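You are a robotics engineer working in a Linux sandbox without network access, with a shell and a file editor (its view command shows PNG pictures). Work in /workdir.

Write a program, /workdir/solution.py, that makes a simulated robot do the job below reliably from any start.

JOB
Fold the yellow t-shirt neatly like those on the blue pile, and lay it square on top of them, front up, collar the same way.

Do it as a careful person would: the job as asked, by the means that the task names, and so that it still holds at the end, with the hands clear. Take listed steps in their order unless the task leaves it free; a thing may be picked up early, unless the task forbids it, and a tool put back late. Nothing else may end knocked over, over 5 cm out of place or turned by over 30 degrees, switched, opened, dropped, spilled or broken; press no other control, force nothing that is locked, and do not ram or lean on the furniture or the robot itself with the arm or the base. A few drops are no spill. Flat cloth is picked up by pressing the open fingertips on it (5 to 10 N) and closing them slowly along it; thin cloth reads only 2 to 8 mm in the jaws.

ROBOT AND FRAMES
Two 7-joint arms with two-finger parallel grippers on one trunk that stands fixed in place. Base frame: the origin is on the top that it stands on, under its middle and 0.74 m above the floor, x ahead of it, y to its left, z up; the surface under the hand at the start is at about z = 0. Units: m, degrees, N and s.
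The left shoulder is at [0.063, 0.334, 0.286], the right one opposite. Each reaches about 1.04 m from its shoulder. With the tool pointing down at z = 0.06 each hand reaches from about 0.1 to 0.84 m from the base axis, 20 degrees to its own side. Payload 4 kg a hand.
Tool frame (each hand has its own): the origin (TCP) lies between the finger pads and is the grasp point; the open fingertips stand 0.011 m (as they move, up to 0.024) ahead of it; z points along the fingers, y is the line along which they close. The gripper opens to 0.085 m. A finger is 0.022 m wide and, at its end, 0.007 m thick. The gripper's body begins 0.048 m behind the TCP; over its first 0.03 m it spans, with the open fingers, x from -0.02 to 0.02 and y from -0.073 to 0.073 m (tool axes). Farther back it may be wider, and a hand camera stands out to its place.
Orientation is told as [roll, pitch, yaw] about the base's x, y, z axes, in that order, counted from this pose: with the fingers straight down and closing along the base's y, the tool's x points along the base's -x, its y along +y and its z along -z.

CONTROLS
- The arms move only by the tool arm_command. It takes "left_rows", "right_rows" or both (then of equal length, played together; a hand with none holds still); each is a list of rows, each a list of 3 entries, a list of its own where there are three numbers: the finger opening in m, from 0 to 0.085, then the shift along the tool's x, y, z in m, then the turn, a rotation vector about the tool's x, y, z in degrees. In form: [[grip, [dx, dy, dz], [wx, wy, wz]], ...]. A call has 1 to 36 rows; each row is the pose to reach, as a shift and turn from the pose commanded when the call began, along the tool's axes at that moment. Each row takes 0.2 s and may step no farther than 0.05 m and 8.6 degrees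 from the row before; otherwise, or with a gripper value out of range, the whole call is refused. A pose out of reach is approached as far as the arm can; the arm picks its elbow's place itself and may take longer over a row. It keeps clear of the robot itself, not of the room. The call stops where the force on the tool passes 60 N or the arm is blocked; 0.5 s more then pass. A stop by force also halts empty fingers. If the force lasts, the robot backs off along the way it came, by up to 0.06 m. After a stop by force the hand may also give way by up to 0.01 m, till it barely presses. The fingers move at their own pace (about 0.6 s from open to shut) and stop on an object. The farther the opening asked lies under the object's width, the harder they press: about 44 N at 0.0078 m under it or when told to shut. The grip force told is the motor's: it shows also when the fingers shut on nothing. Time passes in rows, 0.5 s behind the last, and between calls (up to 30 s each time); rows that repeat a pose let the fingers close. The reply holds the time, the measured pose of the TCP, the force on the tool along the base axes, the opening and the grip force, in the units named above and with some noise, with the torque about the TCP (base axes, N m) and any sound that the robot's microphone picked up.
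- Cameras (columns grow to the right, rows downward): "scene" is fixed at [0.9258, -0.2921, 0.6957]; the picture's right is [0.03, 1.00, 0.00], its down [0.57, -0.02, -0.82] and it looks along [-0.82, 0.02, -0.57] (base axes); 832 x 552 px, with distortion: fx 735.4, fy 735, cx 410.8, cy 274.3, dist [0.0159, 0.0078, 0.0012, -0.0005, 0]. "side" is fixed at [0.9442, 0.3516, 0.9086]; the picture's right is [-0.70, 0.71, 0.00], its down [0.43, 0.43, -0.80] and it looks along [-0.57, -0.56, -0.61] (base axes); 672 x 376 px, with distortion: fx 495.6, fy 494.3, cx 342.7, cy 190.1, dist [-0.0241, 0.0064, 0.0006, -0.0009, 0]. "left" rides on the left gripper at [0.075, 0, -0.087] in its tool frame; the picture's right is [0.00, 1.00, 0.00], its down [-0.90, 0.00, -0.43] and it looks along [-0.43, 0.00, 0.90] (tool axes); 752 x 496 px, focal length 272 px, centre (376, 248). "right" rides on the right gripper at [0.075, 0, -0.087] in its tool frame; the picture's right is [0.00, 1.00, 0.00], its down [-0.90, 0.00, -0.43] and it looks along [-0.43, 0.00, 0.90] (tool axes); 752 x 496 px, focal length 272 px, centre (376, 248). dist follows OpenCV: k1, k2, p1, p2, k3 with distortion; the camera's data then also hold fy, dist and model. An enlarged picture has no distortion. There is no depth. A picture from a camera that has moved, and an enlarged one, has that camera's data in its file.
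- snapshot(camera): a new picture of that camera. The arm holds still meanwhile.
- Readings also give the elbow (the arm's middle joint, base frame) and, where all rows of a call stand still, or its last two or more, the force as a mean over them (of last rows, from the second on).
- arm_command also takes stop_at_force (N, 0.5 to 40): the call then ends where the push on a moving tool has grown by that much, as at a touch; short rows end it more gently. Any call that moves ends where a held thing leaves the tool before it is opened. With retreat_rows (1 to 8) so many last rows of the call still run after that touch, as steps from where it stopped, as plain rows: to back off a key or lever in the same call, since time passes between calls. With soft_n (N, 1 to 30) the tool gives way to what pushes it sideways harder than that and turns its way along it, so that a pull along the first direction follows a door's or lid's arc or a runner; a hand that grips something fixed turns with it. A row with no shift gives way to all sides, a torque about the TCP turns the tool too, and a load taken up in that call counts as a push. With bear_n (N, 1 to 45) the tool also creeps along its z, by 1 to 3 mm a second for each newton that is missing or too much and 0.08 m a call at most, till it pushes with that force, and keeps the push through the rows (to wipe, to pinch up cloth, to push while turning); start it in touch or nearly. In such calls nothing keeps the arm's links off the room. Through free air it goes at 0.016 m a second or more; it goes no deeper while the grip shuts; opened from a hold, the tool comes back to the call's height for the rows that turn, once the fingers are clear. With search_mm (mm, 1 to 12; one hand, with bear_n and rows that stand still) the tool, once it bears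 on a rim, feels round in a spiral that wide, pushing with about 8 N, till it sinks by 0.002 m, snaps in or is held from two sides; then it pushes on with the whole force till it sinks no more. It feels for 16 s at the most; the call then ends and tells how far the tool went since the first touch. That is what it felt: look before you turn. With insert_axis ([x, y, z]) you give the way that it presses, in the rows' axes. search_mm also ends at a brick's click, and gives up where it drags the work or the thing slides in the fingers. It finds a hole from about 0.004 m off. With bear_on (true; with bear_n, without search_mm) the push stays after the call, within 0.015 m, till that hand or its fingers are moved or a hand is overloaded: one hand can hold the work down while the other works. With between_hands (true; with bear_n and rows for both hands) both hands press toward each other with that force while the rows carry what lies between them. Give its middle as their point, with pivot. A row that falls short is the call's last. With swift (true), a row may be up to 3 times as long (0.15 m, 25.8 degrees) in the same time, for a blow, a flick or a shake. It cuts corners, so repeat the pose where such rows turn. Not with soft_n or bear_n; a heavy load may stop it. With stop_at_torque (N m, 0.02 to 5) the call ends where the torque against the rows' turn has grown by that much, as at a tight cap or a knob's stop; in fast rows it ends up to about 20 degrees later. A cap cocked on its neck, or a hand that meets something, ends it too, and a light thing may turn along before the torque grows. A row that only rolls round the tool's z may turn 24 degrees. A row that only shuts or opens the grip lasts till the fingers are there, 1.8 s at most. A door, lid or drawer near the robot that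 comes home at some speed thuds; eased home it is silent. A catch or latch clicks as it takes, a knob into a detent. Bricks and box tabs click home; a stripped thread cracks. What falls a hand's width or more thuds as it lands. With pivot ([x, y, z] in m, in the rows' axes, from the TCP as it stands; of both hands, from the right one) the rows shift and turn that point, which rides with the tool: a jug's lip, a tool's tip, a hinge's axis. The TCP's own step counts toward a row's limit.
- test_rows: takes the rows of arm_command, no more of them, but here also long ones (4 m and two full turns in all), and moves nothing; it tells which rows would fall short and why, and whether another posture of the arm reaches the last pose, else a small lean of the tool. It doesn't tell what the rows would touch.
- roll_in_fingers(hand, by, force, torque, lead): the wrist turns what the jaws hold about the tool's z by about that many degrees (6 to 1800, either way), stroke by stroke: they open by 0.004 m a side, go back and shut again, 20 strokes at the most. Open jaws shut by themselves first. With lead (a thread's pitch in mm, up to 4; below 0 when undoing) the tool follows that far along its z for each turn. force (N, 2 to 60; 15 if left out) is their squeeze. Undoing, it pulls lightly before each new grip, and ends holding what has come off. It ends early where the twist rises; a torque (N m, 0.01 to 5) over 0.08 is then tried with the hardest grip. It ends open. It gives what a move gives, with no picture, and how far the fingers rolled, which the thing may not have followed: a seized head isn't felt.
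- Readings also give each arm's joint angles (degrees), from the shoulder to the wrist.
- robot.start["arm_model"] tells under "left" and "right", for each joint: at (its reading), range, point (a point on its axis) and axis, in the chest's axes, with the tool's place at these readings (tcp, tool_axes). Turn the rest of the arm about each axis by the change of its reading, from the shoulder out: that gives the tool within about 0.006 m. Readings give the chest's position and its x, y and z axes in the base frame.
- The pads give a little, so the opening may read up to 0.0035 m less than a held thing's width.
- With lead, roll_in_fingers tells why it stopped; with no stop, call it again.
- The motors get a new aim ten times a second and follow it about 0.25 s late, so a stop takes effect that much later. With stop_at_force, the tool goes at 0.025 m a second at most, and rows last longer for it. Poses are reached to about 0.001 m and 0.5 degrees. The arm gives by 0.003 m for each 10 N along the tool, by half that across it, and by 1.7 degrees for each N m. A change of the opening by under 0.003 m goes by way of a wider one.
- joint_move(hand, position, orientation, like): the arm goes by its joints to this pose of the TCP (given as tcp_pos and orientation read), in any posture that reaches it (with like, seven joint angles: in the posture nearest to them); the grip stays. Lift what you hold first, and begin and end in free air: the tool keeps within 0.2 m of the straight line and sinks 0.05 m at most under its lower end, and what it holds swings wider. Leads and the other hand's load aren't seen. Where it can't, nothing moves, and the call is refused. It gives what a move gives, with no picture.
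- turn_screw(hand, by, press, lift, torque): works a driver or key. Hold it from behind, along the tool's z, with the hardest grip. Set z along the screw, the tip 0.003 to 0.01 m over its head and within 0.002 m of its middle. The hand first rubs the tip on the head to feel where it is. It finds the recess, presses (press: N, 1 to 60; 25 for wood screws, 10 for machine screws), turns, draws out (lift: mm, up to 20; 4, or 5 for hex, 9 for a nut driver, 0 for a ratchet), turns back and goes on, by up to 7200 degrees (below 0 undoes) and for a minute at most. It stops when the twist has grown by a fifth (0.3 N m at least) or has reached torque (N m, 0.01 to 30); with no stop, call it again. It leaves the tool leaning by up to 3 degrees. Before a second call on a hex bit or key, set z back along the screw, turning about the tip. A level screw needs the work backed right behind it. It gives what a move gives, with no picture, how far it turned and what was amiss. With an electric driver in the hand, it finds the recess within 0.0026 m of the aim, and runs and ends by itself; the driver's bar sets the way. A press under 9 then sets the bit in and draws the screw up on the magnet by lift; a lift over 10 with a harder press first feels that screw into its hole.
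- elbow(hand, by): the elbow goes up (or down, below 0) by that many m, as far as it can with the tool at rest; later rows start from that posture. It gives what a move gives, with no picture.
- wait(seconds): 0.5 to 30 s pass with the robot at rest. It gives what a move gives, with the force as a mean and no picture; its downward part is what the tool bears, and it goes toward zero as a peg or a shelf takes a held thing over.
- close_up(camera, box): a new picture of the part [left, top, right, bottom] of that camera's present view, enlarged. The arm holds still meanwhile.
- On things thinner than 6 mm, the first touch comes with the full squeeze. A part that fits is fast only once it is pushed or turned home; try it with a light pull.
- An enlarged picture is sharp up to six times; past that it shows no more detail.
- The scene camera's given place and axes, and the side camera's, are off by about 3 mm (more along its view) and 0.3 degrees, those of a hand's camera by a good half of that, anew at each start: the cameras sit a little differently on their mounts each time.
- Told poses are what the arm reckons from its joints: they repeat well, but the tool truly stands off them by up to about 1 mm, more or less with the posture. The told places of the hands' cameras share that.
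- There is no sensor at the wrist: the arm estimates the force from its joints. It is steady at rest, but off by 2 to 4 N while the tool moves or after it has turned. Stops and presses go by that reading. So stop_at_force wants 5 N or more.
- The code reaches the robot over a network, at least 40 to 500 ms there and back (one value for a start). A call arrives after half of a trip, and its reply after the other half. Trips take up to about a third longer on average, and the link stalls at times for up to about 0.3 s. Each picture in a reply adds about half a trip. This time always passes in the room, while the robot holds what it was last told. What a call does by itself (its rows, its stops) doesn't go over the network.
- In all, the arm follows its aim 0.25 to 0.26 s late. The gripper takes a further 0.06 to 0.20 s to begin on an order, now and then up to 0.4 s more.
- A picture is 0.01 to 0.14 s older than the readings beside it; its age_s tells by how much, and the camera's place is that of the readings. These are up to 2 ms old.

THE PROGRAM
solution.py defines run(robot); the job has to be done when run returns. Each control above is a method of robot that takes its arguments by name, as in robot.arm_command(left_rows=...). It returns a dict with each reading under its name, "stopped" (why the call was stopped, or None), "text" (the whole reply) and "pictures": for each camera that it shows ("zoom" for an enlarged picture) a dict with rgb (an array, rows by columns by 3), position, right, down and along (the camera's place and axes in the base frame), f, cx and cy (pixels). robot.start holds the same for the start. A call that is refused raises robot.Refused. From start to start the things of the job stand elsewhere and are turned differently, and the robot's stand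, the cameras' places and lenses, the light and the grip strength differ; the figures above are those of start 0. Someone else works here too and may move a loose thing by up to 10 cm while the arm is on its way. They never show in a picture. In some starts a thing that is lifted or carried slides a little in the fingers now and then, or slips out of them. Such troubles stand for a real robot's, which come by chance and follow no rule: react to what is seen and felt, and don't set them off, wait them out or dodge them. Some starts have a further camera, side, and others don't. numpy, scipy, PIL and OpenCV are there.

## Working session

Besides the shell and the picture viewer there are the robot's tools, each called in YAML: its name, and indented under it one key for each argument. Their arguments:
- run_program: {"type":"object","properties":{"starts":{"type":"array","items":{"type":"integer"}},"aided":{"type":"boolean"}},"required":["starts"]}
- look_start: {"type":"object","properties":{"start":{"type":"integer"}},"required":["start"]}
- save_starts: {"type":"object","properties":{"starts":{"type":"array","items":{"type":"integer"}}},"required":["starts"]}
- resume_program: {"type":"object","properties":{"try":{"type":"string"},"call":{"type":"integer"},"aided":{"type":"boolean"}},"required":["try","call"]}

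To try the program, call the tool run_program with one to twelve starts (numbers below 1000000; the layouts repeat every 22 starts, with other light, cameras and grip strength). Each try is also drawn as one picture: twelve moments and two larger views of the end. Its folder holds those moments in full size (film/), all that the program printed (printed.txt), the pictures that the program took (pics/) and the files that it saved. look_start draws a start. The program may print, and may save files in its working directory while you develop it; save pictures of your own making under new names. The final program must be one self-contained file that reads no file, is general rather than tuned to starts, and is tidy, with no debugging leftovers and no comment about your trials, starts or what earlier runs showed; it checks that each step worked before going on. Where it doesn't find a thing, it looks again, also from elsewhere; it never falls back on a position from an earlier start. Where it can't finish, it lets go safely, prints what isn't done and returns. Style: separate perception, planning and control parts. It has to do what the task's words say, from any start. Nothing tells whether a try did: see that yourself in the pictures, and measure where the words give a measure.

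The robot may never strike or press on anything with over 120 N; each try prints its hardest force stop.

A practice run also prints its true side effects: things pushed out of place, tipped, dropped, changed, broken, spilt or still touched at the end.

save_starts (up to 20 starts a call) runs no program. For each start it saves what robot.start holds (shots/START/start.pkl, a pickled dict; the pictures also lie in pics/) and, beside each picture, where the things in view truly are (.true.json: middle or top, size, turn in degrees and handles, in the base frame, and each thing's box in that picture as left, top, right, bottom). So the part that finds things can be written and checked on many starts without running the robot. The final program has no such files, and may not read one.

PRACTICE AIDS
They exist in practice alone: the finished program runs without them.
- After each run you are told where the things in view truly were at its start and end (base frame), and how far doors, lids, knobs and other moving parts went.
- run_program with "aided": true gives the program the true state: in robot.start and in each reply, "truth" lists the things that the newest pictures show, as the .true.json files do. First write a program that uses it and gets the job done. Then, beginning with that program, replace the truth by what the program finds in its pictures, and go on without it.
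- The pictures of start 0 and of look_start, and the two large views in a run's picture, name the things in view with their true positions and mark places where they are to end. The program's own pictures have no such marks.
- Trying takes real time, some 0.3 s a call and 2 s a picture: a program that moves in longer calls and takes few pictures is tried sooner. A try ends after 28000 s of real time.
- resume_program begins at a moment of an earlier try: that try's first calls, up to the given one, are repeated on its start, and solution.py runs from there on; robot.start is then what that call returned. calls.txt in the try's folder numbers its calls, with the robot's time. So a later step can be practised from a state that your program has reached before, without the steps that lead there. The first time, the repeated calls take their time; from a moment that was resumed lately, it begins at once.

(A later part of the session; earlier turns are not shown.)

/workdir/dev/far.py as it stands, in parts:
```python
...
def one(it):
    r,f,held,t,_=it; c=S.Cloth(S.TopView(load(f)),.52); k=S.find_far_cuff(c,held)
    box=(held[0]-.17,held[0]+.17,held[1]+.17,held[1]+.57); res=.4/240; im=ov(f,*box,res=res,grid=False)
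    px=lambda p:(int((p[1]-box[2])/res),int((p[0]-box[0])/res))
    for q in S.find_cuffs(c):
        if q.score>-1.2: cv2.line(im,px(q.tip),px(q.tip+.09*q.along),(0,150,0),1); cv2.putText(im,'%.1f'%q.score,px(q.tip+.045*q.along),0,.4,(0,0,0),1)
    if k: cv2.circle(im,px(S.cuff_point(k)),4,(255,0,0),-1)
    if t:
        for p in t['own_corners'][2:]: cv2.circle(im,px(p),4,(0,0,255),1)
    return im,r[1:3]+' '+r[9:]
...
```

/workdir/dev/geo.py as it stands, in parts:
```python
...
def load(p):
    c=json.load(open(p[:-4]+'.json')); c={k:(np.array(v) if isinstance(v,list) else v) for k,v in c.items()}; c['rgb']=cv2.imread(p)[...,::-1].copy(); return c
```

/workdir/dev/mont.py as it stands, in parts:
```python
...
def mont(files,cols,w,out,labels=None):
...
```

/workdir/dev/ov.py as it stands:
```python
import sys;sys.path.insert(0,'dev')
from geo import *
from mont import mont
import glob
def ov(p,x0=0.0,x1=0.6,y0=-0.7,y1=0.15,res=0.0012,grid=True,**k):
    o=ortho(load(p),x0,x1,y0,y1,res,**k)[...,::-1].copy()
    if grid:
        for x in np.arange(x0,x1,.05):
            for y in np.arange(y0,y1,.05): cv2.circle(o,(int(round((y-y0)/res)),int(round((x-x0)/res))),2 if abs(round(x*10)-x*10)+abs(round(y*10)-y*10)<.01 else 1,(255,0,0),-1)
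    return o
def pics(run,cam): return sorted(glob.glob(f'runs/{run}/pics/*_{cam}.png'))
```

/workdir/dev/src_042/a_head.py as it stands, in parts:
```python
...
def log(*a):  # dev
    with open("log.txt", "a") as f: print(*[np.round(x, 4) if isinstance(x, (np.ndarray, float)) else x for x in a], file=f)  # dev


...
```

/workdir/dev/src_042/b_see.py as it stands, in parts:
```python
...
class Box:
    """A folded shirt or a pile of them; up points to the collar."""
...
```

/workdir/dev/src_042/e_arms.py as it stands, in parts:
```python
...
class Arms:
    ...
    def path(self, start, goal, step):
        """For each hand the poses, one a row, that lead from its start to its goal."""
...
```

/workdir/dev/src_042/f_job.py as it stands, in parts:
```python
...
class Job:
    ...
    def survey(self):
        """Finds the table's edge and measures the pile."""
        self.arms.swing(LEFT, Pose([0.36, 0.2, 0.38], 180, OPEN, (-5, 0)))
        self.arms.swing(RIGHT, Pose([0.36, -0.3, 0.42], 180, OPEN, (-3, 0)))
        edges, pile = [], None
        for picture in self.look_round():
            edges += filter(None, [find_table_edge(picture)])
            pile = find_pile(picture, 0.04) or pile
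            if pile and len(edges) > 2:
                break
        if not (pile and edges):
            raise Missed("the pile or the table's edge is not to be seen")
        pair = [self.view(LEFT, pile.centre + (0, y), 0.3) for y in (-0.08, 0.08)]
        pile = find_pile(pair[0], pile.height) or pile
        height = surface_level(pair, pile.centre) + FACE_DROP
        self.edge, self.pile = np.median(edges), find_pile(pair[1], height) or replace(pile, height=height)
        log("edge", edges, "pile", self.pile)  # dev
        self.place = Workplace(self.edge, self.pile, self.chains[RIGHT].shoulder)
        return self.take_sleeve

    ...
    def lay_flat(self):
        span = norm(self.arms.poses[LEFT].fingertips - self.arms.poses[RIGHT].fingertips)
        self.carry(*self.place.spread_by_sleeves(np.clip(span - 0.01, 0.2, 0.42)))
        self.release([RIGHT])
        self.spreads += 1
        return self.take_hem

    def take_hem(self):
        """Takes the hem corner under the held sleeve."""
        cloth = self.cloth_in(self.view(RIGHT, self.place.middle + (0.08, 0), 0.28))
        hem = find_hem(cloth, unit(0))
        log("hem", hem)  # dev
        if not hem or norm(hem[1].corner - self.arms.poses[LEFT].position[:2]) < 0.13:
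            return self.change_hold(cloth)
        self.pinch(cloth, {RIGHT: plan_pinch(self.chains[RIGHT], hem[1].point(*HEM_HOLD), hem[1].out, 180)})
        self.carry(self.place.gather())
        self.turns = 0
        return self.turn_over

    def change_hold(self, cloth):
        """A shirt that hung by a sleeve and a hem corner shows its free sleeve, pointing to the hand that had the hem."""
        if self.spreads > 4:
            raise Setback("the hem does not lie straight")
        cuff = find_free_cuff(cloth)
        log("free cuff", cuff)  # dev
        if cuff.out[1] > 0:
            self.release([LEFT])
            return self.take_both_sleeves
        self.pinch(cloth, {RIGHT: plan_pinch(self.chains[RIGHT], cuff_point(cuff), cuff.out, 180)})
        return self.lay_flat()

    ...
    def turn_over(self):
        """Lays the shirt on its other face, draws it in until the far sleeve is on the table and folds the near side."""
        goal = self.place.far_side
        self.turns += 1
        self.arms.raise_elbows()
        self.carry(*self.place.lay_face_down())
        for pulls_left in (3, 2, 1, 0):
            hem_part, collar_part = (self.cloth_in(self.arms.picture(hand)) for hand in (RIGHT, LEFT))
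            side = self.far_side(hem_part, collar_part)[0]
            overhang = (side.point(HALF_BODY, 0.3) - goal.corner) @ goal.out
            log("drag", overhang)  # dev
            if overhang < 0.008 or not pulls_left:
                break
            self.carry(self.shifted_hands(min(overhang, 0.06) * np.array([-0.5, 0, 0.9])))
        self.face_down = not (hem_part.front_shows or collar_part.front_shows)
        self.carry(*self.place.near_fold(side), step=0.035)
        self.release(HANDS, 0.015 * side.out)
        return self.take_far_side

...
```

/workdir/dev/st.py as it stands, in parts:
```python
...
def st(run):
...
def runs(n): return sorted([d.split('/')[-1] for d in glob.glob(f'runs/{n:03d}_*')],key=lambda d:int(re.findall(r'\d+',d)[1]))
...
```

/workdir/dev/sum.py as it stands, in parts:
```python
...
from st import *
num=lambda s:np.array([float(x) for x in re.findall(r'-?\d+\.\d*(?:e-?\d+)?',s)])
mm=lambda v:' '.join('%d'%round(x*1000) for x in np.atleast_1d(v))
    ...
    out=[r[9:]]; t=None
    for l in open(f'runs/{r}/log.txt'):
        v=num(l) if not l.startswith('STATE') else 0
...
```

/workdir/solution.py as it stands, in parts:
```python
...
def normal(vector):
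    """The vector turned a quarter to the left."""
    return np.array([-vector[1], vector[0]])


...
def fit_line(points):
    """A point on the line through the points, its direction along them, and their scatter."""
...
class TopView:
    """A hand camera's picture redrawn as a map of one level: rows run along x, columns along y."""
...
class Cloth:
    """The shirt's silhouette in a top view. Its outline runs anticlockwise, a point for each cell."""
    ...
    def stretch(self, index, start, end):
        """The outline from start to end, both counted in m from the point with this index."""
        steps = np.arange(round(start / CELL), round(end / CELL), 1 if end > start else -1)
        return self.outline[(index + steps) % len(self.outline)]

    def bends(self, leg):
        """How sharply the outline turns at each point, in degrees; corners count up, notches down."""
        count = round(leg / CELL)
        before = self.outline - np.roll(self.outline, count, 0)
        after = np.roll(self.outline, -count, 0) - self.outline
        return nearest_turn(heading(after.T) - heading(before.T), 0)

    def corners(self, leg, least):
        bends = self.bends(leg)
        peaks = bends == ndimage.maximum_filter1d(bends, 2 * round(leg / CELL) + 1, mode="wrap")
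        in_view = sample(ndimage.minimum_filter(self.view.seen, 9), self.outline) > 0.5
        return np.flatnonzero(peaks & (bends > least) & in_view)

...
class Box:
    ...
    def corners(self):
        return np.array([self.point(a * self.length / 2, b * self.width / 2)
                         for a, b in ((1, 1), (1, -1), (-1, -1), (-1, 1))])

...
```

View /workdir/dev/m.png

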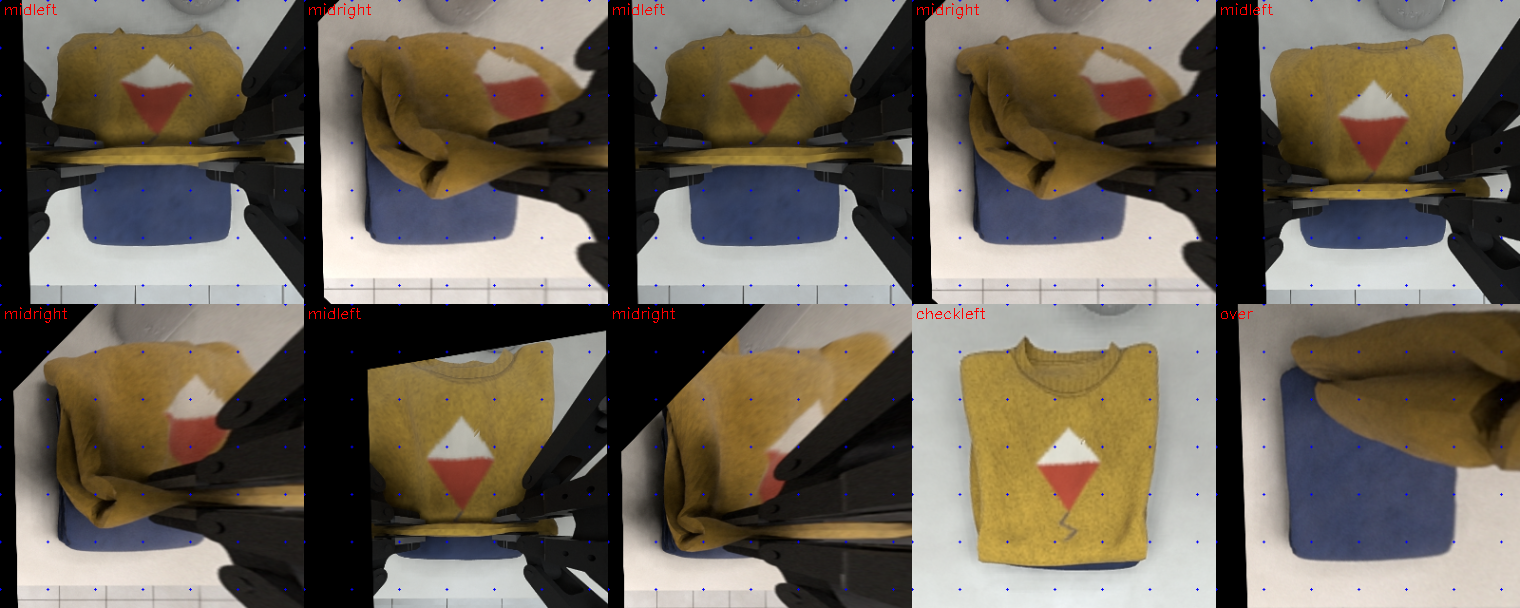

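```bash
cd /workdir && cat > dev/rec.py <<'EOF'
"""pictures of the recovery, with the pinches"""
import sys; sys.path.insert(0,'dev')
from st import *
num=lambda s:np.array([float(x) for x in re.findall(r'-?\d+\.\d*(?:e-?\d+)?',s)])
ims=[];lab=[]
RES=.003
P=lambda p:(int((p[1]+.65)/RES),int((p[0]-.02)/RES))
for r in sys.argv[1:]:
    it=iter(st(r)); on='RESUME' in r or 'resume]' in open(f'runs/{r}/log.txt').read(); skip=False; last=None; held={}
    for l in open(f'runs/{r}/log.txt'):
        if l.startswith('Setback'):
            on=True
            if last is not None: cv2.putText(last,l.split(': ',1)[1][-34:-1],(2,172),0,.45,(0,0,255),1)
        if l.startswith('====='): skip=False
        if l.startswith('PIC'):
            s,c,f=next(it)
            if on and not skip and s in('take_sleeve','spread','take_hem','take_both_sleeves','turn_over','take_far_side','unfold') and not (s=='take_sleeve' and c=='left'):
                im=ov(f,0.02,0.56,-0.65,0.25,res=RES,z=.004,grid=False)
                if lab and lab[-1]==r[9:]+' '+s and fresh: ims[-1]=im
                else: ims.append(im); lab.append(r[9:]+' '+s)
                last=im; fresh=True; cur=True
                if s=='turn_over': skip=True
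            else: cur=False
        if l.startswith('    truth') and on and cur:
            t=eval(l[10:])
            for k,p in zip('hhss',t['own_corners']): cv2.putText(last,k.upper() if p[2]>.04 else k,(P(p)[0]-4,P(p)[1]+4),0,.45,(255,0,0),1)
        if l.startswith('pinch') and last is not None:
            skip=True; fresh=False
            for h,p in re.findall(r"'(\w+)': Pinch\(point=array\((.*?)\)",l): cv2.circle(last,P(num(p)),5,(0,0,255) if h=='right' else (0,160,0),2)
mont(ims,5,300,'dev/m.png',lab)
EOF
python3 dev/rec.py 042_start227 042_start233 042_start240; cp dev/m.png dev/m2.png;  python3 dev/rec.py 042_start221 042_start224 042_start230 042_start237; python3 - <<'EOF'
import sys; sys.path.insert(0,'dev')
from st import *
for r in runs(42):
    L=open(f'runs/{r}/log.txt').read()
    for m in re.finditer(r'PIC check left\n    truth (.*)\n(?:    blue (.*)\n)?(?:.*\n){0,3}result (\[.*?\])',L):
        t=eval(m[1]); b=m[2] and eval(m[2]); 
        print(r, [c[:2] for c in t['corners']], b and b['centre'], m[3], re.findall(r'\ncollar (.*)',L[:m.start()])[-1], re.findall(r'\npile Box.centre=array\((.*?)\), up=array\((.*?)\)',L[:m.start()])[-1])
EOF
```

```text
042_start220 [[0.245, 0.224], [0.241, 0.047], [0.46, 0.037], [0.452, 0.21]] [0.342, 0.125, 0.031] [-0.     0.006 -0.003  0.003] -0.0946 0.0919 ('[0.341, 0.125]', '[-1.   , -0.018]')
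042_start221 [[0.188, 0.223], [0.19, 0.046], [0.398, 0.04], [0.389, 0.217]] [0.291, 0.125, 0.031] [ 0.005 -0.003 -0.     0.006] -0.1026 0.094 ('[0.293, 0.126]', '[-0.999, -0.034]')
042_start223 [[0.209, 0.393], [0.191, 0.202], [0.398, 0.184], [0.395, 0.364]] [0.291, 0.275, 0.031] [ 0.    -0.007  0.001  0.018] -0.0993 0.0981 ('[0.295, 0.28 ]', '[-0.999, -0.045]')
042_start224 [[0.148, 0.171], [0.144, -0.01], [0.361, -0.01], [0.352, 0.165]] [0.242, 0.075, 0.031] [-0.002  0.009 -0.002  0.003] -0.0959 0.0986 ('[0.246, 0.076]', '[-1.   , -0.017]')
042_start224 [[0.167, 0.184], [0.153, 0.001], [0.359, -0.008], [0.349, 0.166]] [0.243, 0.075, 0.031] [-0.01   0.002 -0.001  0.013] -0.0994 0.0907 ('[0.249, 0.077]', '[-0.999, -0.04 ]')
042_start226 [[0.239, 0.127], [0.235, -0.064], [0.461, -0.051], [0.449, 0.126]] [0.342, 0.025, 0.031] [ 0.007  0.006 -0.007  0.007] -0.0983 0.0962 ('[0.342, 0.03 ]', '[-0.999, -0.04 ]')
042_start229 [[0.199, 0.364], [0.199, 0.186], [0.415, 0.191], [0.4, 0.36]] [0.29, 0.275, 0.031] [-0.003  0.005 -0.002 -0.002] -0.0877 0.0973 ('[0.294, 0.274]', '[-1.   , -0.019]')
042_start230 [[0.2, 0.277], [0.19, 0.091], [0.396, 0.089], [0.388, 0.257]] [0.293, 0.175, 0.031] [ 0.002 -0.009  0.003  0.006] -0.0981 0.0982 ('[0.293, 0.174]', '[-1.   , -0.024]')
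042_start235 [[0.18, 0.05], [0.386, 0.036], [0.389, 0.207], [0.202, 0.235]] [0.292, 0.125, 0.031] [ 0.011 -0.009 -0.001  0.015] -0.0976 0.0949 ('[0.288, 0.126]', '[-1.   , -0.019]')
```

View /workdir/dev/m2.png

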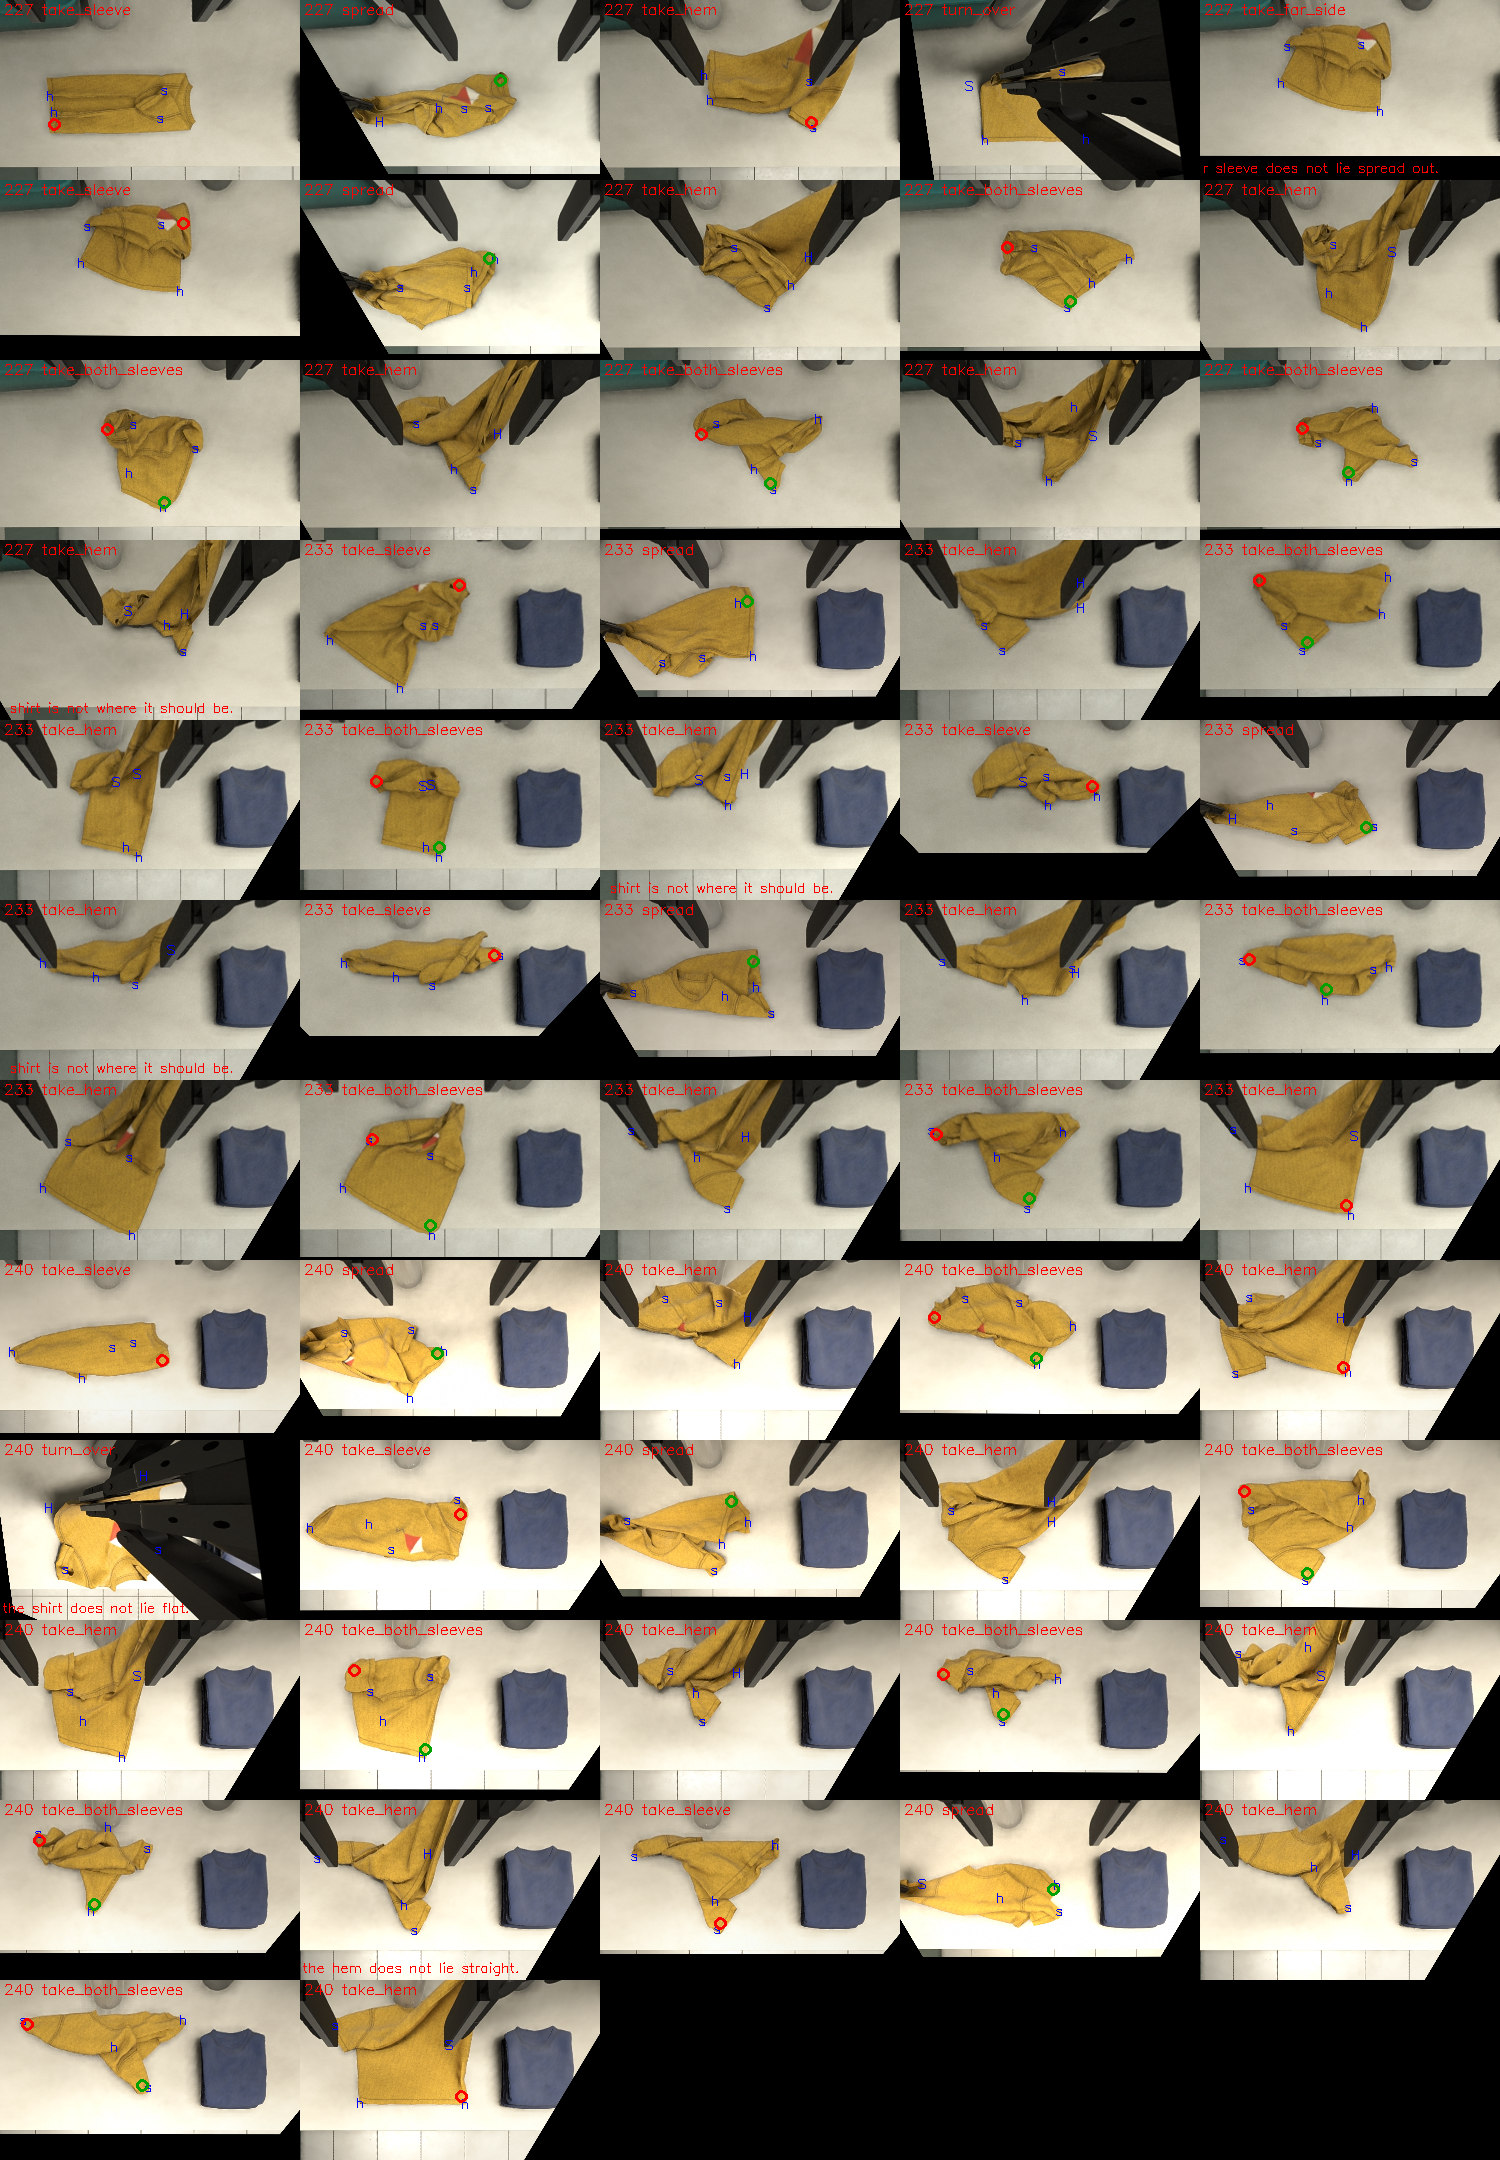

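View /workdir/dev/m.png

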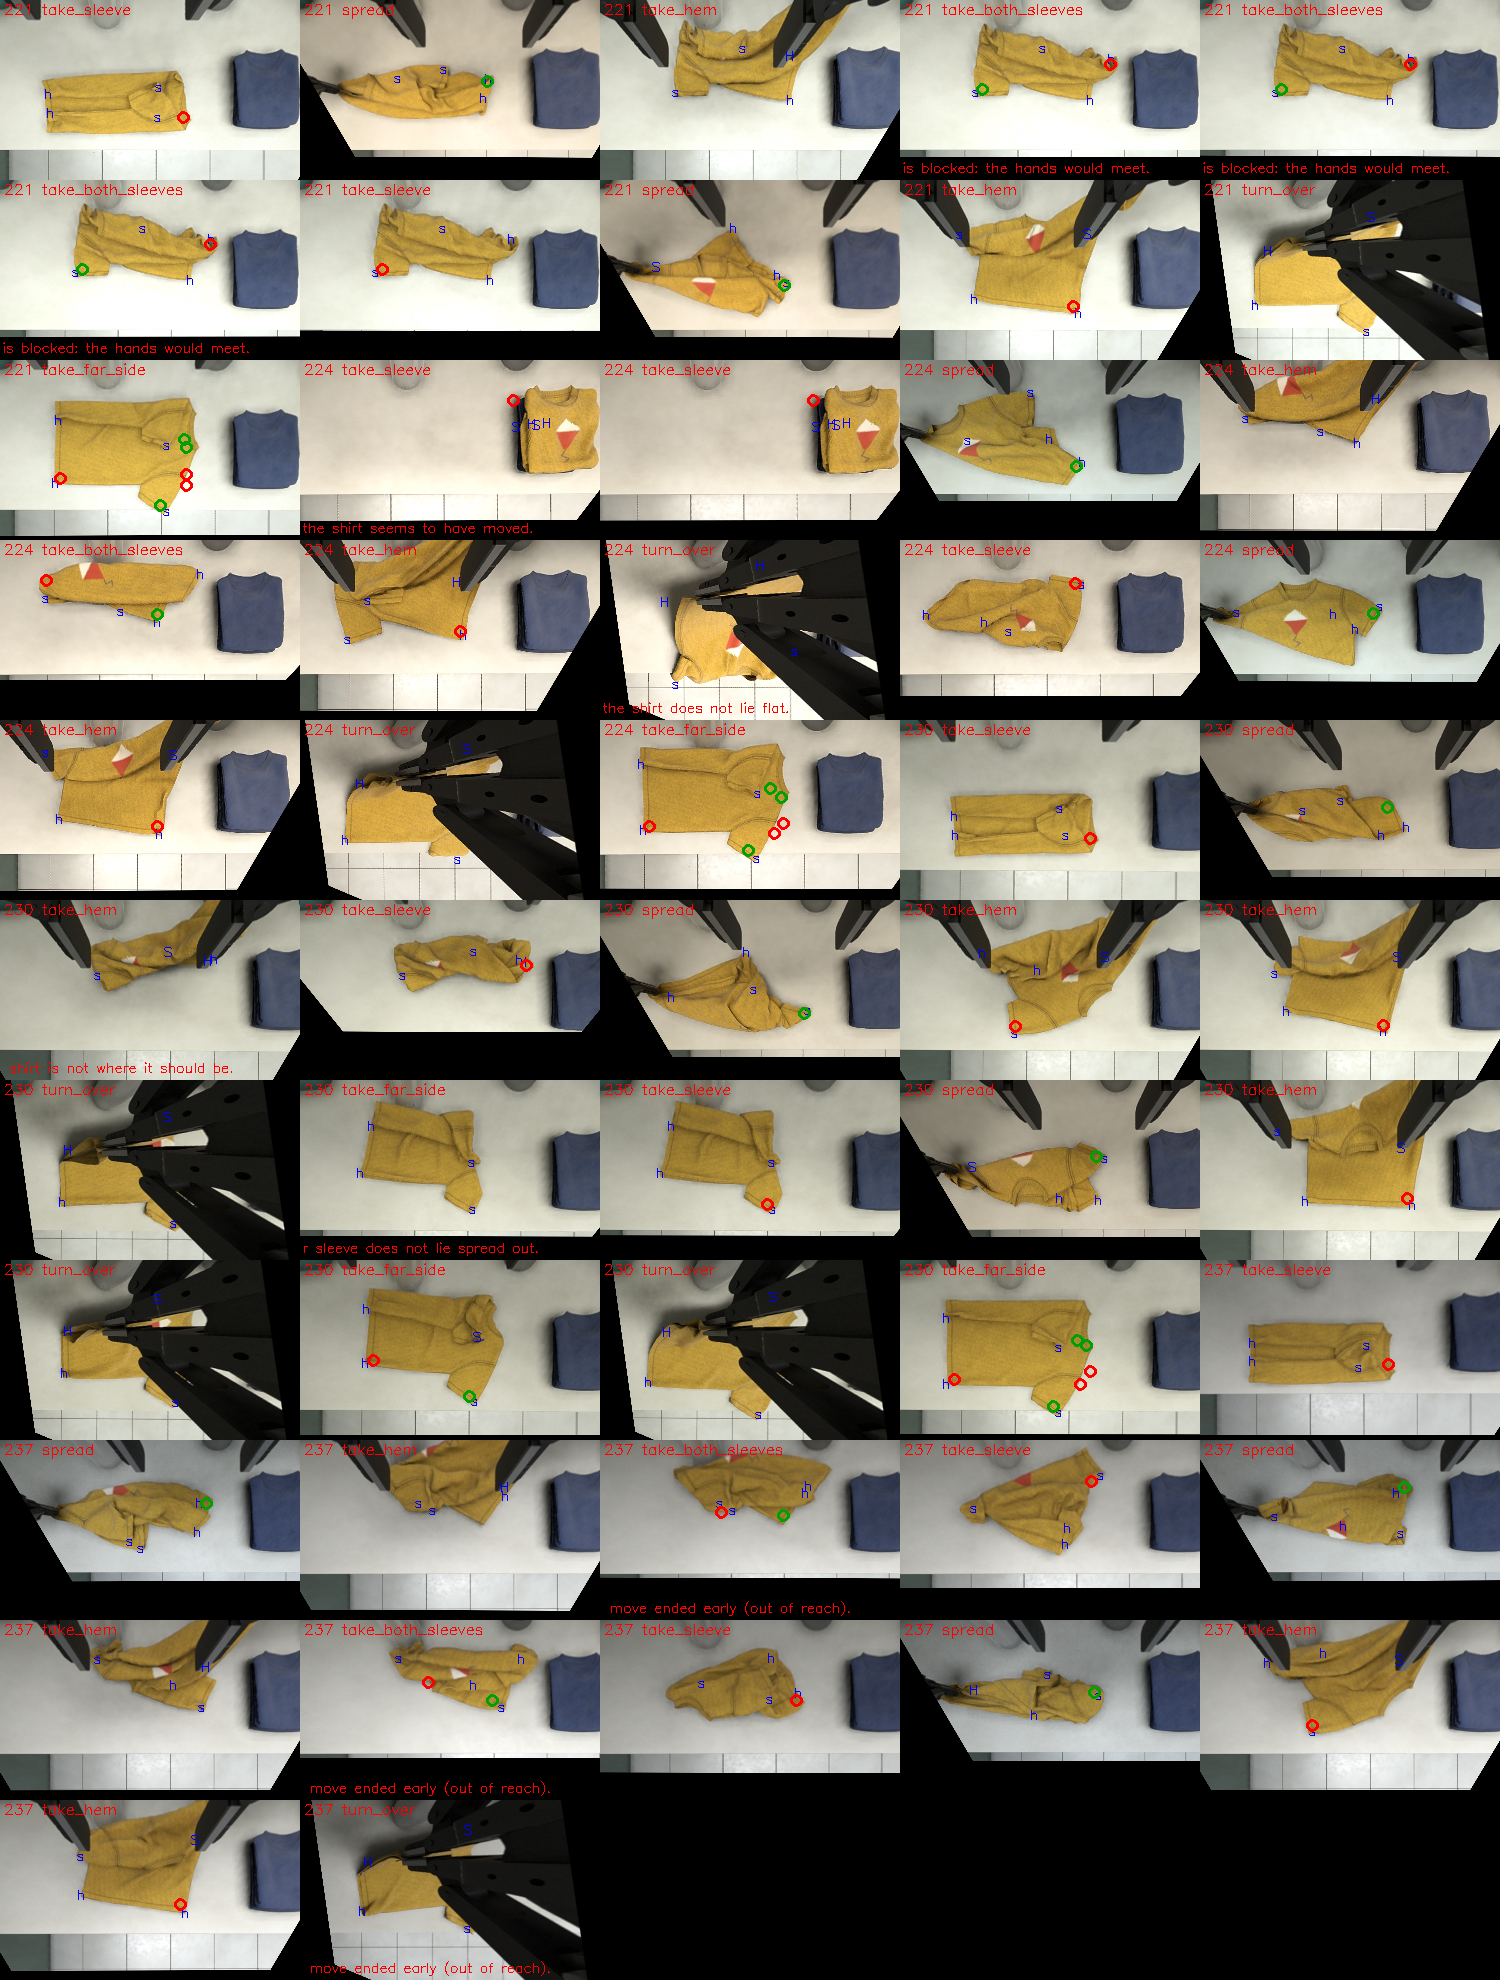

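```bash
cd /workdir && cat > dev/t.py <<'EOF'
import sys; sys.path.insert(0,'dev')
from st import *
import solution as S
S.log=lambda *a:None
ims=[];lab=[]
for r in runs(42):
    T=st(r); L=open(f'runs/{r}/log.txt').read()
    for i,(s,c,f) in enumerate(T):
        if s=='check':
            p=eval(re.findall(r'STATE (.*)',L)[1])['pile'][0]
            box=(p[0]-.16,p[0]+.14,p[1]-.15,p[1]+.15)
            im=ov(T[i-1][2],*box,res=.001,z=.054,grid=False)
            c=S.Cloth(S.TopView(load(f),.054),.6)
            cv2.polylines(im,[np.int32((c.outline-[box[0],box[2]])[:,::-1]*1000)],True,(255,0,0),1)
            c=S.Cloth(S.TopView({**load(T[i-1][2]),'shut':True},.054),.6)
            cv2.polylines(im,[np.int32((c.outline-[box[0],box[2]])[:,::-1]*1000)],True,(0,0,255),1)
            ims.append(im); lab.append(r[9:])
mont(ims,5,300,'dev/m.png',lab)
good=[];bad=[]
for n in (28,33,37,40,42):
  for r in runs(n):
    it=iter(st(r)); first=False; k=0
    for l in open(f'runs/{r}/log.txt'):
        if l.startswith('===== take_hem'): first=True
        if l.startswith('PIC'):
            s,c,f=next(it)
            if not first: continue
            first=False; k+=1; c=S.Cloth(S.TopView(load(f)),.6)
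            if not c.found: continue
            co=c.corners(.04,55); be=c.bends(.024)
            for a,b in zip(co,np.roll(co,-1)):
                run=(b-a)%len(c.outline)*S.CELL
                if abs(run-.32)>.07: continue
                _,w,sc=S.fit_line(c.stretch(a,.015,run-.015))
                if sc<.012 and -S.normal(w)[0]>.6: (good if k==1 else bad).append((r[9:],round(sc*1000,1),int(be[(a+np.arange(int(run/S.CELL)))%len(be)].min()),int(run*1000)))
print(len(good),sorted(good,key=lambda g:-g[1])[:5],sorted(good,key=lambda g:g[2])[:5]); print(bad)
EOF
python3 dev/t.py
```

```text
60 [('227', 2.6, -5, 314), ('155', 2.5, -5, 312), ('227', 2.3, -9, 310), ('195', 2.2, -4, 312), ('220', 2.2, -7, 314)] [('234', 1.2, -11, 308), ('224', 0.9, -10, 308), ('187', 1.1, -9, 310), ('190', 1.1, -9, 306), ('190', 1.2, -9, 306)]
[('220', 0.9, -4, 316), ('221', 4.7, -72, 288), ('221', 1.0, -4, 314), ('223', 0.7, -4, 326), ('224', 5.4, -97, 296), ('224', 1.2, -4, 312), ('226', 7.6, -45, 304), ('227', 11.4, -116, 376), ('230', 1.7, -11, 316), ('230', 0.8, -4, 316), ('233', 2.9, -8, 314), ('237', 0.8, -5, 314), ('240', 5.0, -93, 294), ('240', 0.3, -4, 316)]
```

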